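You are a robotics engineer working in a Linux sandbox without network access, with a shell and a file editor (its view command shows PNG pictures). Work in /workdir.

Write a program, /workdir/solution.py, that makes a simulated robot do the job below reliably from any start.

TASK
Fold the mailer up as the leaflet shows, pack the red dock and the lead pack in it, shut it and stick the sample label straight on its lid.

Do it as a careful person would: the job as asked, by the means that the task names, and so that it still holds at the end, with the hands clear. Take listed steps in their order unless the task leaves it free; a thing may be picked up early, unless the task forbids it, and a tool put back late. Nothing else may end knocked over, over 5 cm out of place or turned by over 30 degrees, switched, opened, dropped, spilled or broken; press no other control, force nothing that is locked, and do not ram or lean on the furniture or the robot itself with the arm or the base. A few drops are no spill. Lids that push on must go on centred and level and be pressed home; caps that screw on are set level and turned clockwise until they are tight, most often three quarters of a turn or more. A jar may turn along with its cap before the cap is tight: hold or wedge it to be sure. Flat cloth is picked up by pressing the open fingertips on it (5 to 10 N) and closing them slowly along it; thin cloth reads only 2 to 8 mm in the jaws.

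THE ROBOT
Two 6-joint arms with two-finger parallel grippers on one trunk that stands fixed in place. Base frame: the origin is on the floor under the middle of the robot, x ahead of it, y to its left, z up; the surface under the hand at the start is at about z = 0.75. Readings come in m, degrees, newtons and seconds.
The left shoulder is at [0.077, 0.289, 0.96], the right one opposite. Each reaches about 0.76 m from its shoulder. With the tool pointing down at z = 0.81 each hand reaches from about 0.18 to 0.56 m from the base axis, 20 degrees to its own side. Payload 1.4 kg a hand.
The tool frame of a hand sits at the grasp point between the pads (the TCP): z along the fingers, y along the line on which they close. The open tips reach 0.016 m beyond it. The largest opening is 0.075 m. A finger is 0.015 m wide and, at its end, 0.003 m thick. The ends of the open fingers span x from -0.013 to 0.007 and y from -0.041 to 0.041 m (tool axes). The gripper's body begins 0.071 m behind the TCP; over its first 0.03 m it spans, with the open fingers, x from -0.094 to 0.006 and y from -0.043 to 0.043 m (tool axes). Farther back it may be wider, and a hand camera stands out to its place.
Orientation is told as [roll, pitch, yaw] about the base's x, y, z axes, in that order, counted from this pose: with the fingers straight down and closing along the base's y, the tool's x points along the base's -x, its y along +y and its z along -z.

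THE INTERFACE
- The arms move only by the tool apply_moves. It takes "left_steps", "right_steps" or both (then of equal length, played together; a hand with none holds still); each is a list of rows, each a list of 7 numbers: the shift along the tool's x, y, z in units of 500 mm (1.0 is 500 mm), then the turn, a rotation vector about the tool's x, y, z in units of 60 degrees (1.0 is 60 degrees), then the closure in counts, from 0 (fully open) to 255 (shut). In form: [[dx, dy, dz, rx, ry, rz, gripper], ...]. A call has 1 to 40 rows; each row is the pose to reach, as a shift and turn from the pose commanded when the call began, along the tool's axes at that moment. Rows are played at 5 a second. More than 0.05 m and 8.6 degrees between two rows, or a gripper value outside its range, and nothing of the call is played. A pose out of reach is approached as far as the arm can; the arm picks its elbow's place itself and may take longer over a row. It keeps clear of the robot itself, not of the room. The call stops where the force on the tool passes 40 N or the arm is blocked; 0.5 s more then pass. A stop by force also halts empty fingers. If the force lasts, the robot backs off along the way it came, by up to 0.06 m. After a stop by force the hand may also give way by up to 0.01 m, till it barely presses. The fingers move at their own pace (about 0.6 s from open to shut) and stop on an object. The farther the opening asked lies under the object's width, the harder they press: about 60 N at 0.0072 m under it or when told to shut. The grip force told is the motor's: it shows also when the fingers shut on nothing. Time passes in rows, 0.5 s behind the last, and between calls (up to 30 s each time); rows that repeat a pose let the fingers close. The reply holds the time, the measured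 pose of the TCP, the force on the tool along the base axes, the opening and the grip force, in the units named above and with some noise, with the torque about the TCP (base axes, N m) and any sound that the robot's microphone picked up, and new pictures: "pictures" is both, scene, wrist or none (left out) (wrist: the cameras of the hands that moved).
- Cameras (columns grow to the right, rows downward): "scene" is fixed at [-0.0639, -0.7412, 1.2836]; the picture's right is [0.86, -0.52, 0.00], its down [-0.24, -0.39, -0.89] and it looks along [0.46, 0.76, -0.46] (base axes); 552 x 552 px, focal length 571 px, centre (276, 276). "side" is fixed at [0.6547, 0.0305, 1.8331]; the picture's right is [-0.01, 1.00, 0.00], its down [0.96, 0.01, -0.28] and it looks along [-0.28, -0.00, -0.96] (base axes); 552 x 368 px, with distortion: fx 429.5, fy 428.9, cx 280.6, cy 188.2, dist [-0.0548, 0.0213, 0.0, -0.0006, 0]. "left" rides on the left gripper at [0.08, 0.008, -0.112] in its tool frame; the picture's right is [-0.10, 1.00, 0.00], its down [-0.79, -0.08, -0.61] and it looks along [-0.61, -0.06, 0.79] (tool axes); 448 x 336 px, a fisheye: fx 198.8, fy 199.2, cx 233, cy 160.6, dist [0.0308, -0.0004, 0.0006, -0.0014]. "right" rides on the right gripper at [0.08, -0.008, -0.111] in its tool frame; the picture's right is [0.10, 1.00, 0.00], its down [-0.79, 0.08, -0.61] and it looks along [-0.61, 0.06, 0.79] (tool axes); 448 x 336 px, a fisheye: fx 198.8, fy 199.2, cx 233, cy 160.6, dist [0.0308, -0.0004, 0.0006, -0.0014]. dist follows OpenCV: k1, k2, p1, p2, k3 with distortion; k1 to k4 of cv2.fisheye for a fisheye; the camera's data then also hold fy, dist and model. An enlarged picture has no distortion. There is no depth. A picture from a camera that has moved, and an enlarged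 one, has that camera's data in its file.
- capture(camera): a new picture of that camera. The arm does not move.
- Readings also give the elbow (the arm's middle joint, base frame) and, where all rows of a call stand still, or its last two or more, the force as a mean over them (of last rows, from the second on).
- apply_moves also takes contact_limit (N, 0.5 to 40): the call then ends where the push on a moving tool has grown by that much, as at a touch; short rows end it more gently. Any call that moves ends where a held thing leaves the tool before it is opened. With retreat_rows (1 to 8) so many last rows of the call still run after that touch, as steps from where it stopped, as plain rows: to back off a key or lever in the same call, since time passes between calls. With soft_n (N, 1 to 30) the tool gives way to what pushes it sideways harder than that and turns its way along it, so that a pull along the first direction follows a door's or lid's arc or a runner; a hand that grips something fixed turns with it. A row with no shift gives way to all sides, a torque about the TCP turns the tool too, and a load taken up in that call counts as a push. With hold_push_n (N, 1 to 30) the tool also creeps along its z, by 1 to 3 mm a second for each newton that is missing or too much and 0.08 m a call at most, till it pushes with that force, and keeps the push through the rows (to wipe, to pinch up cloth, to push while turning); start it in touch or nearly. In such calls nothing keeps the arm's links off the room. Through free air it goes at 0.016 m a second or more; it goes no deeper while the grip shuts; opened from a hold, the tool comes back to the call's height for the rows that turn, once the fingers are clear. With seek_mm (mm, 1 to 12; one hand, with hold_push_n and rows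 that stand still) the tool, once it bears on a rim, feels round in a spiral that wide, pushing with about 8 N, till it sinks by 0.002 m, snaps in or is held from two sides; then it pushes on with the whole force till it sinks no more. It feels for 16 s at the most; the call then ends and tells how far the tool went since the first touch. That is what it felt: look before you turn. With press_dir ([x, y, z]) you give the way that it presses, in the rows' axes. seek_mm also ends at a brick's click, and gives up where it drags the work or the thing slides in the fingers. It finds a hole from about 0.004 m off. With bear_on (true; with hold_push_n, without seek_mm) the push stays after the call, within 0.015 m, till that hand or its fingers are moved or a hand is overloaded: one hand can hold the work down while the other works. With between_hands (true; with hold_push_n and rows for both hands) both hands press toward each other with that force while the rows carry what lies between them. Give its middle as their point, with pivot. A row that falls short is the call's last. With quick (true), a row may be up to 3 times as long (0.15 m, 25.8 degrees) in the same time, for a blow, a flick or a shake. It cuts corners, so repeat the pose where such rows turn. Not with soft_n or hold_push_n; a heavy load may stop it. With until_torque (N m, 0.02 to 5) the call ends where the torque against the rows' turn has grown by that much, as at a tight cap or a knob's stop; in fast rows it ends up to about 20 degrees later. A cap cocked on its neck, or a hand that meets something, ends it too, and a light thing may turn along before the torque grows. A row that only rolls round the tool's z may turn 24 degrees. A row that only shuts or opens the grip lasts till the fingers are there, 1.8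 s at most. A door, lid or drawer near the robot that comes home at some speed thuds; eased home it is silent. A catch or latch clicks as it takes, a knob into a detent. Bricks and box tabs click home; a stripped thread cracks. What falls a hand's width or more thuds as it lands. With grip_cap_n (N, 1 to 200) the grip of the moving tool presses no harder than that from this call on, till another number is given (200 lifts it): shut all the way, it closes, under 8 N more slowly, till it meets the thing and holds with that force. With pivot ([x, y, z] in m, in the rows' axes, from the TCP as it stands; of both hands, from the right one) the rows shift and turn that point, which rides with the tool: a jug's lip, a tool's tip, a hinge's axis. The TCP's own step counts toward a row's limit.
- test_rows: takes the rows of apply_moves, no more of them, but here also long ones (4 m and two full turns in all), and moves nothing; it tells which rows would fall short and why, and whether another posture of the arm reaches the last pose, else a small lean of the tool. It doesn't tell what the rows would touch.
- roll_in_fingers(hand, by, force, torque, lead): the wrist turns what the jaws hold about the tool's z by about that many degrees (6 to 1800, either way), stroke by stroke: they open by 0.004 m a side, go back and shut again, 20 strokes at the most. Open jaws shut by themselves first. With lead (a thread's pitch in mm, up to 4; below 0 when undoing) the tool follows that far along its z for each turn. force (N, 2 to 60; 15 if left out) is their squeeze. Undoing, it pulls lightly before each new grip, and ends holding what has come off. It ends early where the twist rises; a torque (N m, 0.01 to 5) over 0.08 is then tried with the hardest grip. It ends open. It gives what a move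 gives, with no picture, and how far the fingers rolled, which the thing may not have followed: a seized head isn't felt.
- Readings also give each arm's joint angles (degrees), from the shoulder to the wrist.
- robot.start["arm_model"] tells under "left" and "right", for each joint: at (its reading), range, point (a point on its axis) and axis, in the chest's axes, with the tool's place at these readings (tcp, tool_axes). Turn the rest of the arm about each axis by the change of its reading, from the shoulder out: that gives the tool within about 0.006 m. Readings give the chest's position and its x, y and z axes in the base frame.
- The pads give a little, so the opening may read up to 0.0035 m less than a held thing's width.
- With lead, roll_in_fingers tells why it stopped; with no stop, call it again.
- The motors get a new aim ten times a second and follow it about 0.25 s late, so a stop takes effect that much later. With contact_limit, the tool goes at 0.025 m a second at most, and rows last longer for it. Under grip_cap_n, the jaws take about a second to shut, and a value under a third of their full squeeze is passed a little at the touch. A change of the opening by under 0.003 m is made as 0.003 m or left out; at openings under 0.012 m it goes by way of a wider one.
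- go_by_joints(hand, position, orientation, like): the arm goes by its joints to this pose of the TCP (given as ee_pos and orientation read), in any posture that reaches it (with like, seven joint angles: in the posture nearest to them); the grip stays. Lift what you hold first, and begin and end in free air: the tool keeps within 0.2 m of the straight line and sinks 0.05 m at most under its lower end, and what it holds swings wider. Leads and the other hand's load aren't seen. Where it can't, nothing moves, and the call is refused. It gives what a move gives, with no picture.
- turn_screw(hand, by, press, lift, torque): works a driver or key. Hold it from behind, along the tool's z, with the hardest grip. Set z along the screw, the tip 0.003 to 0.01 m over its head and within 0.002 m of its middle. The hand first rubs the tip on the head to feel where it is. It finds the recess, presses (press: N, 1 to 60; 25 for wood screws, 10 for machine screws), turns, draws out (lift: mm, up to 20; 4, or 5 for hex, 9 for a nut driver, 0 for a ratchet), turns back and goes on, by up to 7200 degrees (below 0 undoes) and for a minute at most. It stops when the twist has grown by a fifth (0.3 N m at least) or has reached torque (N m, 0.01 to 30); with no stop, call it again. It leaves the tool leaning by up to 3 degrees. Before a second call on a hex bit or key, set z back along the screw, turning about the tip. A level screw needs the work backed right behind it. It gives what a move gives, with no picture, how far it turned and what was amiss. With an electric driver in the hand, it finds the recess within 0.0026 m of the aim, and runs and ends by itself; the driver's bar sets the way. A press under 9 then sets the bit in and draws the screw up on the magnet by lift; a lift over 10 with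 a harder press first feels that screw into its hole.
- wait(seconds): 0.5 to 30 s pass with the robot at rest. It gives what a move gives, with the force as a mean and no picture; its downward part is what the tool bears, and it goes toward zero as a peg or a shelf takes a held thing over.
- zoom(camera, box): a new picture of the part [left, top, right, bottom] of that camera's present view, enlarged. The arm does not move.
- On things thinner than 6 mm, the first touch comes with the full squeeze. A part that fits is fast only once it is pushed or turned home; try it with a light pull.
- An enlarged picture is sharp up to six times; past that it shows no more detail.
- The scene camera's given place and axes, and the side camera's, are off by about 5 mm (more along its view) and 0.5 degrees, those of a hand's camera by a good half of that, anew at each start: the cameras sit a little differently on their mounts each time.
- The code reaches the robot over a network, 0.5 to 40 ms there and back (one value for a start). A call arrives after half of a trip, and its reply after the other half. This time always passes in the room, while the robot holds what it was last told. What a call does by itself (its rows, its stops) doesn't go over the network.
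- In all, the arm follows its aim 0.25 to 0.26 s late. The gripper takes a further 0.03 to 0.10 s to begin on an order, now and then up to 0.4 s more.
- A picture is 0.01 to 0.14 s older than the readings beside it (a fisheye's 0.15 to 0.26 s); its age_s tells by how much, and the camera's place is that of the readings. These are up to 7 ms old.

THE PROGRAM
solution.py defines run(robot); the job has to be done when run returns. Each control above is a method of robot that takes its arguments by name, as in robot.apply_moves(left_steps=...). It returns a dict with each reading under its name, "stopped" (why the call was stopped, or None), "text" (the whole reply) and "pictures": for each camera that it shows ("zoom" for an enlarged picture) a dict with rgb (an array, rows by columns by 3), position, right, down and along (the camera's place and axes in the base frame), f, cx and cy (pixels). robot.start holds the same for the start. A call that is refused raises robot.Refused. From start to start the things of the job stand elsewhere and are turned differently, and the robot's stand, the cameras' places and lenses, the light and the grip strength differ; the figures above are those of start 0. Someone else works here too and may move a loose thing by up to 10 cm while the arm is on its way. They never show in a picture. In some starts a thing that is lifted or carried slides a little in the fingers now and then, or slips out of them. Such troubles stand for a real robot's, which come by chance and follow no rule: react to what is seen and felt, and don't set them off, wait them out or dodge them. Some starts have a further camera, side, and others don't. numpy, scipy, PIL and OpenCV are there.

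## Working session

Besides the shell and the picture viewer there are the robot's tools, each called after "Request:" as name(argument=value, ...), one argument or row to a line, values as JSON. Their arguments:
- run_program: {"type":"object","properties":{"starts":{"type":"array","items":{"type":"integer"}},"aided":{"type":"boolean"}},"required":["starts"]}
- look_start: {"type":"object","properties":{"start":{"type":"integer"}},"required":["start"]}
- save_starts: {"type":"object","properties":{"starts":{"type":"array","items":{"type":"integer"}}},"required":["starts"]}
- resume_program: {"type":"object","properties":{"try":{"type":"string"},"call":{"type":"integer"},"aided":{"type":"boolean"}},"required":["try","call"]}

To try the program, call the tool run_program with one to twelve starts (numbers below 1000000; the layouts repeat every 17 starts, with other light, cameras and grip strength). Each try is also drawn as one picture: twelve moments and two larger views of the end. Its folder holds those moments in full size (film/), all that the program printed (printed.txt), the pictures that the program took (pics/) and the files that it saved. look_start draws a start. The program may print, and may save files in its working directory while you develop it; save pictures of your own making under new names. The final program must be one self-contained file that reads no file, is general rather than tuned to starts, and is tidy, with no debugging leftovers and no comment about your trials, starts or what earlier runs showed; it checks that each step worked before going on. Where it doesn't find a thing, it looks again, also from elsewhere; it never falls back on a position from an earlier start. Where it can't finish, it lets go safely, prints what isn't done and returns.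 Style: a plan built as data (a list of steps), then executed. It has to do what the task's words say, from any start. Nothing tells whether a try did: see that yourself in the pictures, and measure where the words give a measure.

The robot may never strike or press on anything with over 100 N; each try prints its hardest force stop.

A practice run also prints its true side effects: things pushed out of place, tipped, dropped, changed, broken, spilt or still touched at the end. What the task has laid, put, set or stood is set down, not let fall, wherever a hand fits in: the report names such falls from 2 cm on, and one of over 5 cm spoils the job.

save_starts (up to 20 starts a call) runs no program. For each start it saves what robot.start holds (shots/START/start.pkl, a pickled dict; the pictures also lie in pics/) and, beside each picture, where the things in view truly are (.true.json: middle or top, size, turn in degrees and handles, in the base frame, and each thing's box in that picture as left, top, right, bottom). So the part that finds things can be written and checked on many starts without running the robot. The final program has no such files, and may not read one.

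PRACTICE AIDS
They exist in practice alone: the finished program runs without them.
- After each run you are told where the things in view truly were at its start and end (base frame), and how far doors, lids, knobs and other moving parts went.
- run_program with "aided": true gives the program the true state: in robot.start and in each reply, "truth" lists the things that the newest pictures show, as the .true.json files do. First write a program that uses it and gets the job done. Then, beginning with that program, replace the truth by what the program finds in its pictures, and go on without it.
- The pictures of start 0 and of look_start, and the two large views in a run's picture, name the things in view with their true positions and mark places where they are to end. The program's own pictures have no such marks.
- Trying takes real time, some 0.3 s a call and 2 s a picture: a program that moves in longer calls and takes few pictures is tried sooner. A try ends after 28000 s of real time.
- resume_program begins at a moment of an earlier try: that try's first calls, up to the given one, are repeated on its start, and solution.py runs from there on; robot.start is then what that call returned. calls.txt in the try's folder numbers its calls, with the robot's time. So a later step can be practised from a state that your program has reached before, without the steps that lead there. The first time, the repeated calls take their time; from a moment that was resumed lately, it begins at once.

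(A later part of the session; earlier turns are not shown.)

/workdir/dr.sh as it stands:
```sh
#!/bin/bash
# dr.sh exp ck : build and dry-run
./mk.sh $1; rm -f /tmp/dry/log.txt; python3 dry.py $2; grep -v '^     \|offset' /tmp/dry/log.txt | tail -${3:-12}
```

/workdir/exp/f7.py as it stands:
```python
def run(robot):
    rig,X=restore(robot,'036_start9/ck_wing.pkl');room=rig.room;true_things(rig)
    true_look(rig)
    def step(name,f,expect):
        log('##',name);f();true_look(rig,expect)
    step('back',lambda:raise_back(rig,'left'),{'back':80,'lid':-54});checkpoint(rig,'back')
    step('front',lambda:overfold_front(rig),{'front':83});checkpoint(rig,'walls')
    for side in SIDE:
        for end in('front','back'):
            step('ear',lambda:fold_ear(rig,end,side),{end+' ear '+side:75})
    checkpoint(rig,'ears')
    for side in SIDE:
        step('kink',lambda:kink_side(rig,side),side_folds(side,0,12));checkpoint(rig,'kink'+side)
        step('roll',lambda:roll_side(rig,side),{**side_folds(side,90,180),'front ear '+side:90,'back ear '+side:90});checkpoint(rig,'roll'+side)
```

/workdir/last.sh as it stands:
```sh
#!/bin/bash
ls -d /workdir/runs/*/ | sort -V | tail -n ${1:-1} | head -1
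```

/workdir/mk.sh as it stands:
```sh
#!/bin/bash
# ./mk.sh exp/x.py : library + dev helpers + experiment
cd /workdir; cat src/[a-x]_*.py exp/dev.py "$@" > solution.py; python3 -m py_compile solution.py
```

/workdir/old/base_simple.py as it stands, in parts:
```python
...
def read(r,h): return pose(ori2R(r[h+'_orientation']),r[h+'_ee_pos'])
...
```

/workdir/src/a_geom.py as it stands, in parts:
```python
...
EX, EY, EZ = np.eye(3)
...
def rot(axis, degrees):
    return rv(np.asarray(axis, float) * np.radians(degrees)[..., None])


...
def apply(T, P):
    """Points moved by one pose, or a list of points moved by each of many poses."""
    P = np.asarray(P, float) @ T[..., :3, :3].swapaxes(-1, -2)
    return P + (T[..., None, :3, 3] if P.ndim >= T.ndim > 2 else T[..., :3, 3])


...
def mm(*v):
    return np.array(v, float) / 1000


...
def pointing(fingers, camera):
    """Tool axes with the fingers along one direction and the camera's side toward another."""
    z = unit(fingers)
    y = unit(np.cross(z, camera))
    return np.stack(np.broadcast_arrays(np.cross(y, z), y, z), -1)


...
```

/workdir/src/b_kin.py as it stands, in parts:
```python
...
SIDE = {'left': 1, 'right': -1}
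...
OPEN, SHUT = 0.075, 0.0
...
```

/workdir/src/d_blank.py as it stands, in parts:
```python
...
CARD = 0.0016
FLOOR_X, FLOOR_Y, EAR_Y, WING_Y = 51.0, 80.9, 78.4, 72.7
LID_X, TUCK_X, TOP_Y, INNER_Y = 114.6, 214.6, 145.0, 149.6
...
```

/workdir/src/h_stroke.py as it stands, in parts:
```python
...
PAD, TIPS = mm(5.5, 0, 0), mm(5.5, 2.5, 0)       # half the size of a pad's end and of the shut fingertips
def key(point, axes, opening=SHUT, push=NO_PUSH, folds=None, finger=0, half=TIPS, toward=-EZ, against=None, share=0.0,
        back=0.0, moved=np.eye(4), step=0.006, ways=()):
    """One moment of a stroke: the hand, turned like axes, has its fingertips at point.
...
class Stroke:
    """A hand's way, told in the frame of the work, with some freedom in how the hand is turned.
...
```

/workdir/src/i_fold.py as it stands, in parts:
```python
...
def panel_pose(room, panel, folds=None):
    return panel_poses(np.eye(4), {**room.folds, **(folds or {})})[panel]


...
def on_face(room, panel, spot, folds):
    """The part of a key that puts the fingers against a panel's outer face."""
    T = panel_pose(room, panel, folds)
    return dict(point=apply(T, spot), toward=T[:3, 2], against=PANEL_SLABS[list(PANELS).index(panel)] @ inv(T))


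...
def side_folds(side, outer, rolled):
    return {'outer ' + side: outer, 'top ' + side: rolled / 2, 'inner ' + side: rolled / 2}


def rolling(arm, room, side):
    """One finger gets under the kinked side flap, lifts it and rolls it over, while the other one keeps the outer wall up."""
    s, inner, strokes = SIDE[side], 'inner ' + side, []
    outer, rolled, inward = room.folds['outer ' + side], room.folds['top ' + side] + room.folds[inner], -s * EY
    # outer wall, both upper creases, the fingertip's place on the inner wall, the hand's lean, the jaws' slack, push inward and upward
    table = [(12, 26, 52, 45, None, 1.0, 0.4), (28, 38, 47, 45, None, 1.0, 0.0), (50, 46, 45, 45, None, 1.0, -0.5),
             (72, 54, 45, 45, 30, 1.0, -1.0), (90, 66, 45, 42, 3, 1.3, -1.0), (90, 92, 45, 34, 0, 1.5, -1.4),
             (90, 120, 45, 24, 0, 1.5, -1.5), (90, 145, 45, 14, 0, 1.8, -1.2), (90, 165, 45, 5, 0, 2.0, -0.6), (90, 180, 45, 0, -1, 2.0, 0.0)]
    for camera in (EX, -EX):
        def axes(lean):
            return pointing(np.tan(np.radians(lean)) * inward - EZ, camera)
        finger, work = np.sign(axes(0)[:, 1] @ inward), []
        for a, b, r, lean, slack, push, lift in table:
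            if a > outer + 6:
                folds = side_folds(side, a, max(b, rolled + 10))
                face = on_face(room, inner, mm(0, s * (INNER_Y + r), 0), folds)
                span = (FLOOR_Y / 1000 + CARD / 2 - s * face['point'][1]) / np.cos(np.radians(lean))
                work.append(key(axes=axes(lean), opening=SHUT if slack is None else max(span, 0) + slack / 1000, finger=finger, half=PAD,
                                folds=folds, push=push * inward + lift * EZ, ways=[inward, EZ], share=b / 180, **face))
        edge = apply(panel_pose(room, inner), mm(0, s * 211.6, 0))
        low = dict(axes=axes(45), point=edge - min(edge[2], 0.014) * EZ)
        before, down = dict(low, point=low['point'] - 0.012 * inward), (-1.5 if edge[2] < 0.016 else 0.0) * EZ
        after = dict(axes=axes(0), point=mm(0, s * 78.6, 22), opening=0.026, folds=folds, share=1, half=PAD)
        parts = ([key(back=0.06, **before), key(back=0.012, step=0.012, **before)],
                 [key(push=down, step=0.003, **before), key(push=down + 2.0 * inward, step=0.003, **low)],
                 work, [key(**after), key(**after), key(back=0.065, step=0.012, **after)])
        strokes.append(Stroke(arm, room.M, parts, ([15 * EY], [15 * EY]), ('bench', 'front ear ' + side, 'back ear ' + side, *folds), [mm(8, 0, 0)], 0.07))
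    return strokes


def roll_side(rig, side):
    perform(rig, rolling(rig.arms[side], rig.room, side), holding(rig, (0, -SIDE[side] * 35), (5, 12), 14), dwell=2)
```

```bash
cd /workdir && python3 - <<'EOF'
p='/workdir/src/i_fold.py';s=open(p).read()
a=s.index("def rolling(");b=s.index("def roll_side")
s=s[:a]+'''def rolling(arm, room, side):
    """One finger gets under the kinked side flap, lifts it and rolls it over, while the other one keeps the outer wall up."""
    s, inner = SIDE[side], 'inner ' + side
    outer, rolled, inward = room.folds['outer ' + side], room.folds['top ' + side] + room.folds[inner], -s * EY
    # outer wall, both upper creases, the fingertip's place on the inner wall, the hand's lean, the jaws' slack, push inward and upward
    table = [(12, 26, 54, 30, None, 1.0, 0.4), (28, 38, 49, 33, None, 1.0, 0.0), (50, 46, 46, 36, None, 1.0, -0.5),
             (72, 54, 45, 40, 30, 1.0, -1.0), (90, 66, 45, 40, 3, 1.3, -1.0), (90, 92, 45, 33, 0, 1.5, -1.4),
             (90, 120, 45, 24, 0, 1.5, -1.5), (90, 145, 45, 14, 0, 1.8, -1.2), (90, 165, 45, 5, 0, 2.0, -0.6), (90, 180, 45, 0, -1, 2.0, 0.0)]

    def axes(lean):
        return rot(-s * EX, lean) @ pointing(0.42 * EX - EZ, -EX)
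    finger, work = np.sign(axes(0)[:, 1] @ inward), []
    for a, b, r, lean, slack, push, lift in table:
        if a > outer + 6:
            folds = side_folds(side, a, max(b, rolled + 10))
            face = on_face(room, inner, mm(-6, s * (INNER_Y + r), 0), folds)
            span = (FLOOR_Y / 1000 + CARD / 2 - s * face['point'][1]) / np.cos(np.radians(lean))
            work.append(key(axes=axes(lean), opening=SHUT if slack is None else max(span, 0) + slack / 1000, finger=finger, half=PAD,
                            folds=folds, push=push * inward + lift * EZ, ways=[inward, EZ], share=1 - a / 90, **face))
    edge = apply(panel_pose(room, inner), mm(-6, s * 213, 0))
    low = dict(axes=axes(30), point=edge - min(edge[2], 0.016) * EZ, share=1)
    before, down = dict(low, point=low['point'] - 0.012 * inward), (-1.5 if edge[2] < 0.018 else 0.0) * EZ
    after = dict(axes=axes(0), point=mm(-6, s * 78.6, 20), opening=0.026, folds=folds, half=PAD)
    parts = ([key(back=0.06, **before), key(back=0.012, step=0.012, **before)],
             [key(push=down, step=0.003, **before), key(push=down + 2.0 * inward, step=0.003, **low)],
             work, [key(**after), key(**after), key(back=0.07, step=0.012, **after)])
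    return Stroke(arm, room.M, parts, ([6 * EY], [15 * EY, 4 * EX, 10 * EZ]), ('bench', 'front ear ' + side, 'back ear ' + side, *folds), [mm(5, 0, 0)], 0.07)


'''+s[b:].replace("rolling(rig.arms[side], rig.room, side),","[rolling(rig.arms[side], rig.room, side)],")
open(p,'w').write(s)
EOF
./dr.sh exp/f7.py 036_start9/ck_wing.pkl 14
```

```text
dry ok, t=282 
   plan right 0 0.04 [ 1.2  0.4 -1.4  0.3 -0.1  0.2  0.2] 0.0 [0. 0. 0. 0. 0.]
CK ears call 271
## kink
   plan left 1 0.0 [0. 0. 0. 0. 0.] 0.0 [0. 0. 0. 0. 0.]
CK kinkleft call 289
## roll
   plan left 0 0.21 [-1.1 -0.8  1.1  0.7 -0.5] 0.05 [ 0.4  0.2  0.2  0.  -0. ]
CK rollleft call 310
## kink
   plan right 2 0.0 [0. 0. 0. 0. 0.] 0.0 [0. 0. 0. 0. 0.]
CK kinkright call 328
## roll
   plan right 0 0.66 [-0.9  0.4 -2.5 -2.4  1.9] 0.45 [-0.4  0.5  0.4  1.4 -0.7]
CK rollright call 349
```

Request:
resume_program(
  try="036_start9",
  call=163,
  aided=true,
)

```text
start 9: the program ran to its end; ended at 705 s after 211 calls; force stops 0; side effects: none; picture: runs/038_start9/film.png
truly, at the start (base frame, m): mailer middle [0.413, 0.03, 0.751], turned -87.0 degrees; red dock middle [0.404, -0.253, 0.779], turned 143.0 degrees; mailer inside top [0.417, 0.03, 0.752], turned -87.0 degrees; lead pack middle [0.344, -0.325, 0.765], turned 137.0 degrees; sample label middle [0.396, 0.39, 0.825], turned -60.0 degrees; mailer right inner wall middle [0.423, -0.15, 0.751], turned to -0.1 degrees (shut 90.0, open 0.0); sample tray middle [0.375, -0.288, 0.757], turned 140.0 degrees; mailer right wall top middle [0.421, -0.117, 0.751], turned to -0.1 degrees (shut 90.0, open 0.0); mailer right front ear middle [0.337, -0.075, 0.751], turned to 0.0 degrees (shut 90.0, open 0.0); mailer right outer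 wall middle [0.419, -0.083, 0.751], turned to 0.1 degrees (shut 90.0, open 0.0); mailer left front ear middle [0.327, 0.127, 0.751], turned to 0.0 degrees (shut 90.0, open 0.0); mailer front wall middle [0.331, 0.026, 0.751], turned to 0.0 degrees (shut 90.0, open 0.0); mailer right back ear middle [0.5, -0.066, 0.751], turned to -0.0 degrees (shut 90.0, open 0.0); mailer left outer wall middle [0.407, 0.143, 0.751], turned to 0.0 degrees (shut 90.0, open 0.0); mailer left wall top middle [0.406, 0.177, 0.751], turned to -0.0 degrees (shut 90.0, open 0.0); mailer left inner wall middle [0.404, 0.211, 0.751], turned to -0.0 degrees (shut 90.0, open 0.0)
truly, at the end (base frame, m): mailer middle [0.398, 0.047, 0.751], turned -86.0 degrees; red dock middle [0.4, -0.252, 0.778], turned 145.0 degrees; mailer inside top [0.402, 0.047, 0.752], turned -86.0 degrees; lead pack middle [0.342, -0.325, 0.764], turned 139.0 degrees; sample label middle [0.396, 0.39, 0.825], turned -60.0 degrees; mailer right front ear middle [0.351, -0.057, 0.781], turned to 1.1 degrees (shut 90.0, open 0.0); mailer left front ear middle [0.336, 0.144, 0.781], turned to 1.3 degrees (shut 90.0, open 0.0); mailer left back ear middle [0.442, 0.136, 0.788], turned to 73.0 degrees (shut 90.0, open 0.0); mailer front wall middle [0.343, 0.043, 0.782], turned to 82.9 degrees (shut 90.0, open 0.0); mailer left outer wall middle [0.389, 0.16, 0.751], turned to 0.1 degrees (shut 90.0, open 0.0); mailer right back ear middle [0.455, -0.033, 0.788], turned to 76.7 degrees (shut 90.0, open 0.0); mailer right outer wall middle [0.406, -0.066, 0.751], turned to 0.0 degrees (shut 90.0, open 0.0); mailer left wall top middle [0.387, 0.194, 0.751], turned to -1.0 degrees (shut 90.0, open 0.0); mailer back wall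 middle [0.467, 0.052, 0.777], turned to 54.6 degrees (shut 90.0, open 0.0); mailer right wall top middle [0.409, -0.1, 0.751], turned to -0.3 degrees (shut 90.0, open 0.0); mailer right inner wall middle [0.411, -0.129, 0.766], turned to 29.2 degrees (shut 90.0, open 0.0)
truly, parts that move: mailer right inner wall turns from 90 (shut) to 0 (open) degrees: -0.1 at the start, -0.1 to 63.1 on the way, 29.2 at the end; mailer right wall top turns from 90 (shut) to 0 (open) degrees: -0.1 at the start, -0.3 to 14.2 on the way, -0.3 at the end; mailer right front ear turns from 90 (shut) to 0 (open) degrees: 0 at the start, -3.6 to 6.3 on the way, 1.1 at the end; mailer right outer wall turns from 90 (shut) to 0 (open) degrees: 0.1 at the start, -0.6 to 2.1 on the way, 0 at the end; mailer left front ear turns from 90 (shut) to 0 (open) degrees: 0 at the start, -3.6 to 6.3 on the way, 1.3 at the end; mailer front wall turns from 90 (shut) to 0 (open) degrees: 0 at the start, 0 to 139.4 on the way, 82.9 at the end; mailer right back ear turns from 90 (shut) to 0 (open) degrees: -0 at the start, -6 to 145 on the way, 76.7 at the end; mailer left outer wall turns from 90 (shut) to 0 (open) degrees: 0 at the start, -2.1 to 2.2 on the way, 0.1 at the end
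CK back call 188
CK walls call 205
CK ears call 286
CK kinkleft call 307
CK rollleft call 331
CK kinkright call 350
CK rollright call 374
```

```bash
cd /workdir; cat $(./last.sh)/log.txt
```

```text
== front=63 WL=38 M [401.  46.] 3.8
## back
   plan left 1 0.01 [-0.6] 0.0 [0. 0. 0. 0. 0.]
     6 [4. 2. 3.] [0.] 6/1 [8. 0.]
     7 [3. 2. 3.] [0.4] 23/-2 [25. -4.]
     8 [4. 2. 2.] [0.8] 48/-21 [ 50. -23.]
     9 [4. 1. 1.] [0.4] 73/-40 [ 75. -42.]
     10 [5. 1. 1.] [-0.3] 97/-59 [ 98. -59.]
     11 [ 5.  0. -1.] [-1.] 119/-75 [120. -76.]
     12 [ 5. -0.  1.] [-1.3] 141/-94 [138. -90.]
     12 [ 6. -0.  1.] [-1.7] 141/-93 [138. -90.]
     12 [ 6. -0.  0.] [-2.1] 141/-93 [138. -90.]
     12 [ 5. -0.  0.] [-2.6] 141/-93 [138. -90.]
== back=74 front=63 lid=-93 WL=38 M [401.  46.] 3.8
CK back call 188
## front
   plan left 0 0.0 [ 0.1 -0.5 -0.4  0.  -0.1  0.2  0. ] 0.0 [ 0.5  0.3  0.4  0.1 -1. ]
     3 [-6.  2. -4.] [0.] 91 [82.]
     4 [-2.  1. -1.] [-0.7] 104 [100.]
     5 [ 2. -4.  2.] [-1.] 120 [119.]
     6 [ 4. -5.  3.] [-0.8] 139 [138.]
== back=74 front=83 lid=-48 WL=38 M [401.  46.] 3.8
CK walls call 205
## ear
   plan left 0 0.0 [0. 0. 0. 0. 0. 0. 0.] 0.0 [ 0.6  0.4 -0.2  0.3 -0.1]
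     3 [-1.  2. -1.] [0.] 6 [18.]
     4 [5. 1. 1.] [-0.1] 6 [37.]
     5 [7. 1. 0.] [0.2] 6 [56.]
     6 [11. -2.  2.] [0.4] 2 [75.]
     7 [13.  0.  1.] [1.] 2 [94.]
     8 [13.  3.  1.] [0.9] 2 [113.]
     9 [14. -1.  3.] [-0.4] 2 [132.]
     9 [14. -1.  3.] [-1.8] 2 [132.]
     9 [12. -3.  3.] [-3.] 2 [132.]
     9 [12. -3.  3.] [-4.] 2 [132.]
== back=74 front=83 lid=-48 WL=38 M [401.  46.] 3.8
## ear
   plan left 0 0.02 [-1.6  0.5  0.5 -0.1 -0.3  0.6  0.4] 0.0 [0. 0. 0. 0. 0.]
     3 [7. 2. 4.] [0.] 9 [18.]
     4 [ 2. -2.  4.] [-0.7] 15 [37.]
     5 [ 1. -6.  4.] [-0.7] 27 [56.]
     6 [5. 2. 2.] [0.1] 72 [75.]
     7 [2. 2. 0.] [-0.5] 98 [94.]
     8 [-1.  3. -2.] [-0.8] 116 [113.]
     9 [ 1.  0. -1.] [-1.3] 126 [132.]
== back=60 BEL=73 front=83 lid=-48 WL=38 M [401.  46.] 3.8
## ear
   plan right 0 0.0 [ 0.1 -0.1  0.  -0.1 -0.   0.2  0. ] 0.0 [-0.6  0.2  0.3  0.2  0.3]
     3 [-0. -1.  0.] [0.] 6 [18.]
     4 [ 7. -1.  1.] [-0.] 6 [37.]
     5 [17.  0.  3.] [0.4] 6 [56.]
     6 [23.  2.  3.] [1.3] 6 [75.]
     7 [25. 12.  3.] [2.1] 6 [94.]
== back=60 BEL=73 front=83 lid=-50 WL=38 M [402.  46.] 3.8
## ear
   plan right 0 0.21 [ 0.6 -0.7  1.2 -0.3  0.3 -0.1  0.1] 0.1 [-0.1 -0.2 -0.  -0.1  0.1]
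     3 [ 1. -1.  4.] [0.] 3 [18.]
     4 [ 2. -3.  3.] [0.1] 6 [37.]
     5 [-0.  2.  5.] [-0.1] 13 [56.]
     6 [-2.  5.  5.] [0.2] 31 [75.]
     7 [1. 6. 5.] [1.] 84 [94.]
     8 [-4. 12.  3.] [1.8] 121 [113.]
     9 [-13. -12.  -8.] [3.4] 145 [132.]
     9 [-13. -12.  -8.] [0.9] 145 [132.]
     9 [-4. -5. -4.] [-1.6] 137 [132.]
     9 [-0. -3. -3.] [-2.3] 134 [132.]
== back=54 BEL=73 BER=77 front=83 lid=-50 WL=38 M [402.  46.] 3.8
CK ears call 286
## kink
   plan left 1 0.0 [0. 0. 0. 0. 0.] 0.0 [0. 0. 0. 0. 0.]
   offset [ 1.3 -0.8 -0.5]
     4 [-1. -0.  2.] [0.] 3/3 [6 6]
     5 [-0.  1. -1.] [1.] 13/14 [13 13]
     6 [-0.  4.  0.] [0.6] 14/31 [20 20]
     7 [-0.  4.  3.] [0.1] 11/48 [27 27]
     7 [-0.  6.  1.] [-0.2] 11/50 [27 27]
     7 [0. 6. 1.] [-1.1] 11/50 [27 27]
     7 [0. 6. 1.] [-1.9] 11/50 [27 27]
== back=54 BEL=73 BER=77 front=83 IL=24 lid=-50 WL=38 M [402.  46.] 3.8
CK kinkleft call 307
## roll
   plan left 0 0.02 [-0.4 -0.9  0.7  0.8 -0.1] 0.06 [0.4 0.1 0.2 0.3 0.1]
     4 [-0.  2. -3.] [0. 0.] 2/9/42 [12. 17. 17.]
     5 [ 3.  1. -0.] [-0.3 -0.5] 0/-1/23 [28. 19. 19.]
     6 [ 6. -0.  3.] [-0.6 -0.4] 0/-1/23 [50. 23. 23.]
     7 [ 6. -3.  6.] [-0.9  0.3] 0/-1/23 [72. 27. 27.]
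     8 [ 1.  2. -2.] [-0.7  1.3] 0/-1/23 [90. 33. 33.]
     9 [3. 1. 0.] [-0.9  1. ] 0/-1/23 [90. 46. 46.]
     10 [ 2.  1. -1.] [-1.3  1.3] 0/-1/23 [90. 60. 60.]
     11 [ 1.  4. -1.] [-1.5  1.1] 0/-1/23 [90. 72. 72.]
     12 [ 1.  0. -2.] [-1.9  1.2] 0/-1/23 [90. 82. 82.]
     13 [ 1.  1. -2.] [-1.8  0.6] 0/-1/23 [90. 90. 90.]
== back=54 BEL=73 BER=77 front=83 IL=23 lid=-50 WL=38 M [402.  46.] 3.8
CK rollleft call 331
## kink
   plan right 2 0.0 [0. 0. 0. 0. 0.] 0.0 [0. 0. 0. 0. 0.]
   offset [-0.5  1.2 -0.2]
     4 [-0.  1.  8.] [0.] 1/0 [6 6]
     5 [-0. -1. -0.] [2.1] 13/14 [13 13]
     6 [-0. -8. -4.] [2.] 12/38 [20 20]
     7 [  1. -26.   2.] [0.5] 14/63 [27 27]
== back=55 BEL=73 BER=77 front=83 IL=23 IR=29 lid=-50 WL=38 M [403.  46.] 3.8
CK kinkright call 350
## roll
   plan right 0 0.03 [-0.2 -0.3 -0.5 -0.6 -0.1] 0.09 [-0.5  0.2  0.  -0.2 -0.3]
     4 [ 1. -2. -0.] [0. 0.] 2/8/49 [12. 20. 20.]
     5 [ 2. -1.  1.] [-0.4  0.1] 0/-0/29 [28. 20. 20.]
     6 [ 2. -0.  1.] [-0.7  0.4] 0/-0/29 [50. 23. 23.]
     7 [6. 3. 6.] [-0.9  0.6] 0/-0/29 [72. 27. 27.]
     8 [ 3. -0. -2.] [-0.9  1.5] 0/-0/29 [90. 33. 33.]
     9 [ 3. -3. -2.] [-0.7  1.2] 0/-0/29 [90. 46. 46.]
     10 [ 3. -1. -0.] [-1.3  1.3] 0/-0/29 [90. 60. 60.]
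     11 [-1. -4. -3.] [-1.5  1.4] 0/-0/29 [90. 72. 72.]
     12 [-1. -4. -2.] [-1.8  1.1] 0/-0/29 [90. 82. 82.]
     13 [-1. -0. -2.] [-2.1  0.7] 0/-0/29 [90. 90. 90.]
== back=55 BEL=73 BER=77 front=83 IL=23 IR=29 lid=-50 WL=38 M [403.  46.] 3.8
CK rollright call 374
```

```bash
cd /workdir; ls -l --time-style=full-iso runs/038_start9 runs/036_start9 | awk '{print $7,$9}'; grep -E "^(163|188|205|286|307|331|350|374) " runs/038_start9/calls.txt; nproc; uptime
```

```text
 
 
00:00:00.000000000 calls.txt
17:50:09.978828712 ck_back.pkl
17:48:11.062834053 ck_front.pkl
17:49:20.054830954 ck_wing.pkl
00:00:00.000000000 film.png
17:50:09.978828712 log.txt
17:50:09.978828712 printed.txt
17:45:27.335695238 solution.py
 
 
 
00:00:00.000000000 calls.txt
21:02:53.669845376 ck_back.pkl
21:08:42.251592615 ck_ears.pkl
21:09:39.601860213 ck_kinkleft.pkl
21:11:45.065864798 ck_kinkright.pkl
21:10:47.105862680 ck_rollleft.pkl
21:12:53.585867303 ck_rollright.pkl
21:04:20.041848533 ck_walls.pkl
21:13:21.121868309 film
00:00:00.000000000 film.png
21:12:53.585867303 log.txt
21:00:29.992490066 pics
21:12:53.585867303 printed.txt
20:51:44.029820901 solution.py
163 328.9 s wait
188 387.7 s wait
205 431.0 s wait
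286 558.9 s wait
307 592.8 s wait
331 634.0 s wait
350 666.4 s wait
374 705.3 s wait
2
 21:13:30 up 29 min,  0 users,  load average: 0.00, 0.01, 0.00
```

View /workdir/runs/038_start9/film.png

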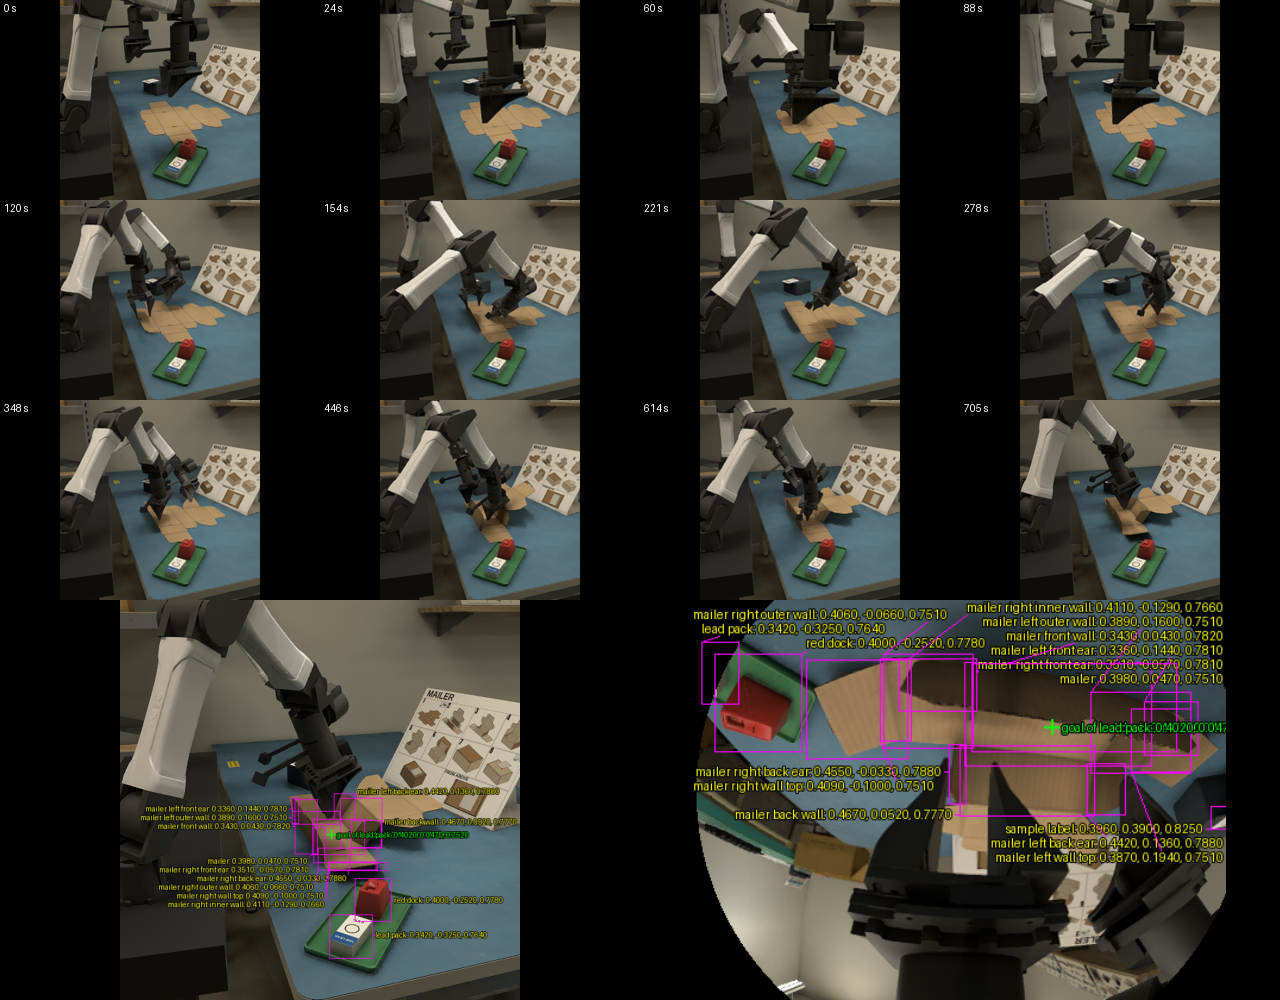

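Request:
resume_program(
  try="038_start9",
  call=205,
  aided=true,
)

```text
start 9: the program crashed; ended at 506 s after 37 calls; force stops 1, the hardest at 49 N; side effects: sample box is still touched; picture: runs/039_start9/film.png
truly, at the start (base frame, m): mailer middle [0.413, 0.03, 0.751], turned -87.0 degrees; red dock middle [0.404, -0.253, 0.779], turned 143.0 degrees; mailer inside top [0.417, 0.03, 0.752], turned -87.0 degrees; lead pack middle [0.344, -0.325, 0.765], turned 137.0 degrees; sample label middle [0.396, 0.39, 0.825], turned -60.0 degrees; mailer right inner wall middle [0.423, -0.15, 0.751], turned to -0.1 degrees (shut 90.0, open 0.0); sample tray middle [0.375, -0.288, 0.757], turned 140.0 degrees; mailer right wall top middle [0.421, -0.117, 0.751], turned to -0.1 degrees (shut 90.0, open 0.0); mailer right front ear middle [0.337, -0.075, 0.751], turned to 0.0 degrees (shut 90.0, open 0.0); mailer right outer wall middle [0.419, -0.083, 0.751], turned to 0.1 degrees (shut 90.0, open 0.0); mailer left front ear middle [0.327, 0.127, 0.751], turned to 0.0 degrees (shut 90.0, open 0.0); mailer front wall middle [0.331, 0.026, 0.751], turned to 0.0 degrees (shut 90.0, open 0.0); mailer right back ear middle [0.5, -0.066, 0.751], turned to -0.0 degrees (shut 90.0, open 0.0); mailer left outer wall middle [0.407, 0.143, 0.751], turned to 0.0 degrees (shut 90.0, open 0.0); mailer left wall top middle [0.406, 0.177, 0.751], turned to -0.0 degrees (shut 90.0, open 0.0); mailer left inner wall middle [0.404, 0.211, 0.751], turned to -0.0 degrees (shut 90.0, open 0.0)
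truly, at the end (base frame, m): mailer middle [0.396, 0.047, 0.751], turned -86.0 degrees; red dock middle [0.4, -0.252, 0.778], turned 145.0 degrees; mailer inside top [0.4, 0.048, 0.752], turned -86.0 degrees; lead pack middle [0.342, -0.325, 0.764], turned 139.0 degrees; sample label middle [0.396, 0.39, 0.825], turned -60.0 degrees; mailer left inner wall middle [0.384, 0.228, 0.751], turned to 1.1 degrees (shut 90.0, open 0.0); mailer right outer wall middle [0.404, -0.065, 0.751], turned to 0.0 degrees (shut 90.0, open 0.0); mailer front wall middle [0.338, 0.043, 0.782], turned to 76.0 degrees (shut 90.0, open 0.0); mailer right front ear middle [0.345, -0.057, 0.78], turned to -1.1 degrees (shut 90.0, open 0.0); mailer back wall middle [0.463, 0.052, 0.779], turned to 60.7 degrees (shut 90.0, open 0.0); mailer left wall top middle [0.386, 0.194, 0.751], turned to -1.5 degrees (shut 90.0, open 0.0); mailer right back ear middle [0.469, -0.049, 0.777], turned to -0.8 degrees (shut 90.0, open 0.0); mailer right wall top middle [0.406, -0.1, 0.751], turned to -0.0 degrees (shut 90.0, open 0.0); mailer left outer wall middle [0.388, 0.16, 0.751], turned to 0.5 degrees (shut 90.0, open 0.0); mailer left front ear middle [0.353, 0.128, 0.786], turned to 77.5 degrees (shut 90.0, open 0.0); mailer left back ear middle [0.438, 0.136, 0.788], turned to 71.8 degrees (shut 90.0, open 0.0)
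truly, parts that move: mailer right inner wall turns from 90 (shut) to 0 (open) degrees: -0.1 at the start, -0.1 to -0 on the way, -0 at the end; mailer right wall top turns from 90 (shut) to 0 (open) degrees: -0.1 at the start, -0.1 to -0 on the way, -0 at the end; mailer right front ear turns from 90 (shut) to 0 (open) degrees: 0 at the start, -3.6 to 0.1 on the way, -1.1 at the end; mailer right outer wall turns from 90 (shut) to 0 (open) degrees: 0.1 at the start, 0 to 0.1 on the way, 0 at the end; mailer left front ear turns from 90 (shut) to 0 (open) degrees: 0 at the start, -3.6 to 134.3 on the way, 77.5 at the end; mailer front wall turns from 90 (shut) to 0 (open) degrees: 0 at the start, 0 to 139.4 on the way, 76 at the end; mailer right back ear turns from 90 (shut) to 0 (open) degrees: -0 at the start, -6 to 0.1 on the way, -0.8 at the end; mailer left outer wall turns from 90 (shut) to 0 (open) degrees: 0 at the start, 0 to 2.3 on the way, 0.5 at the end
Traceback (most recent call last):
  File "solution.py", line 1311, in run
    step('roll',lambda:roll_side(rig,side),{**side_folds(side,90,180),'front ear '+side:90,'back ear '+side:90});checkpoint(rig,'roll'+side)
    ~~~~^^^^^^^^^^^^^^^^^^^^^^^^^^^^^^^^^^^^^^^^^^^^^^^^^^^^^^^^^^^^^^^^^^^^^^^^^^^^^^^^^^^^^^^^^^^^^^^^^^^^^^^^
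  File "solution.py", line 1304, in step
    log('##',name);f();true_look(rig,expect)
                   ~^^
  File "solution.py", line 1311, in <lambda>
    step('roll',lambda:roll_side(rig,side),{**side_folds(side,90,180),'front ear '+side:90,'back ear '+side:90});checkpoint(rig,'roll'+side)
                       ~~~~~~~~~^^^^^^^^^^
  File "solution.py", line 1202, in roll_side
    perform(rig, [rolling(rig.arms[side], rig.room, side)], holding(rig, (0, -SIDE[side] * 35), (5, 12), 14), dwell=2)
    ~~~~~~~^^^^^^^^^^^^^^^^^^^^^^^^^^^^^^^^^^^^^^^^^^^^^^^^^^^^^^^^^^^^^^^^^^^^^^^^^^^^^^^^^^^^^^^^^^^^^^^^^^^^^^^^^^^
  File "solution.py", line 1037, in perform
    if stroke.work(rig):
       ~~~~~~~~~~~^^^^^
  File "solution.py", line 921, in work
    rig.flush()
    ~~~~~~~~~^^
  File "solution.py", line 649, in flush
    raise Trouble('a move fell short: %s' % (reply['stopped'] or 'out of reach'))
<run_path>.Trouble: a move fell short: stopped in row 7 (left hand): the force on the tool passed its limit at 49 N (the readings are from after the stop); the commanded pose is now the measured one
```

```bash
cd /workdir; d=$(./last.sh); cat $d/log.txt; ls -l --time-style=full-iso $d | awk '{print substr($7,1,8),$9}' | tr '\n' ' '
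```

```text
== t431 back=74 front=83 lid=-48 WL=38 M [401.  46.] 3.8
## ear
   plan left 0 0.03 [-1.5  0.2  1.5 -0.2  0.2 -0.6] 0.0 [0. 0. 0. 0. 0.]
     3 [ 3. -3.  2.] [0.] 14 84/74 [18.]
     4 [ 1.  1. -0.] [0.4] 39 84/74 [37.]
     5 [3. 2. 1.] [0.3] 56 86/74 [56.]
     6 [ 3.  4. -0.] [0.4] 81 84/74 [75.]
     7 [2. 3. 0.] [-0.1] 99 82/74 [94.]
     8 [ 4. -0.  3.] [-0.6] 114 78/74 [113.]
     9 [-0. -0.  1.] [-0.9] 129 77/74 [132.]
== t456 back=74 front=77 FEL=78 lid=-48 WL=38 M [401.  46.] 3.8
## ear
   plan left 0 0.43 [-0.6 -0.4  1.8 -1.5  0.7 -0.8] 0.0 [ 0.6  0.6  0.1  0.1 -0. ]
     3 [13.  2.  4.] [0.] 28 77/80 [18.]
     4 [ 8. -1.  5.] [-1.4] 40 77/76 [37.]
     5 [ 1. -2.  0.] [-2.] 56 77/66 [56.]
     6 [-3.  0. -4.] [-1.9] 77 77/57 [75.]
     7 [-5. -1. -2.] [-1.8] 94 77/59 [94.]
     8 [-6.  1. -4.] [-1.7] 117 77/58 [113.]
     9 [ 1. -2.  0.] [-2.1] 128 77/61 [132.]
== t481 back=61 BEL=72 front=76 FEL=78 lid=-48 WL=38 M [401.  46.] 3.8
CK earsleft call 229
## kink
   plan left 1 0.0 [0. 0. 0. 0. 0.] 0.0 [0. 0. 0. 0. 0.]
   offset [-1.1 -0.4 -0.5]
     4 [-1. -0.  2.] [0.] 3/3 76/61 [6 6]
     5 [-0.  1.  1.] [0.7] 13/13 76/61 [13 13]
     6 [ 0. 17.  1.] [0.8] -2/1 76/61 [14 26]
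     7 [2. 4. 7.] [-1.5] -2/1 76/61 [13 42]
== t497 back=61 BEL=72 front=76 FEL=78 lid=-48 WL=38 M [401.  46.] 3.8
CK kinkleft call 237
## roll
   plan left 0 0.17 [-0.6 -1.   1.5  0.8 -0.3] 0.0 [ 0.5 -0.2  0.2  0.  -0. ]
   ! 241 stops so far: 1, the hardest at 49 N
   ! 241 stopped in row 7 (left hand): the force on the tool passed its limit at 49 N (the readings are from after the stop); the commanded pose is now the measured one
   ! 242 stops so far: 1, the hardest at 49 N
  00:00:00 calls.txt 21:21:34 ck_earsleft.pkl 21:21:58 ck_kinkleft.pkl 21:22:41 film 00:00:00 film.png 21:22:10 log.txt 21:19:44 pics 21:22:10 printed.txt 21:16:21 solution.py 
```

```bash
cd /workdir && ls && wc -l src/*.py exp/*.py
```

```text
__pycache__
dr.sh
dry.py
exp
last.sh
mk.sh
mont.py
old
pics
runs
shots
solution.py
src
start0
v
   124 src/a_geom.py
   102 src/b_kin.py
    74 src/c_cam.py
   138 src/d_blank.py
    75 src/e_room.py
   238 src/f_rig.py
    92 src/g_calib.py
   146 src/h_stroke.py
   214 src/i_fold.py
     4 exp/c0.py
    45 exp/calib0.py
    28 exp/calib1.py
    10 exp/calib2.py
    19 exp/calib3.py
    95 exp/dev.py
    23 exp/e1.py
    26 exp/e10.py
    39 exp/e11.py
    28 exp/e2.py
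    28 exp/e3.py
    19 exp/e4.py
    14 exp/e5.py
    23 exp/e6.py
    10 exp/e7.py
    25 exp/e8.py
    12 exp/e9.py
    13 exp/f1.py
    23 exp/f2.py
    15 exp/f3.py
    28 exp/f4.py
    29 exp/f5.py
    15 exp/f6.py
    14 exp/f7.py
     9 exp/id1.py
    17 exp/id2.py
    12 exp/id3.py
    17 exp/kin0.py
     8 exp/lib.py
    11 exp/maps.py
    23 exp/rect.py
    10 exp/t_balls.py
    12 exp/t_blank.py
  1907 total
```

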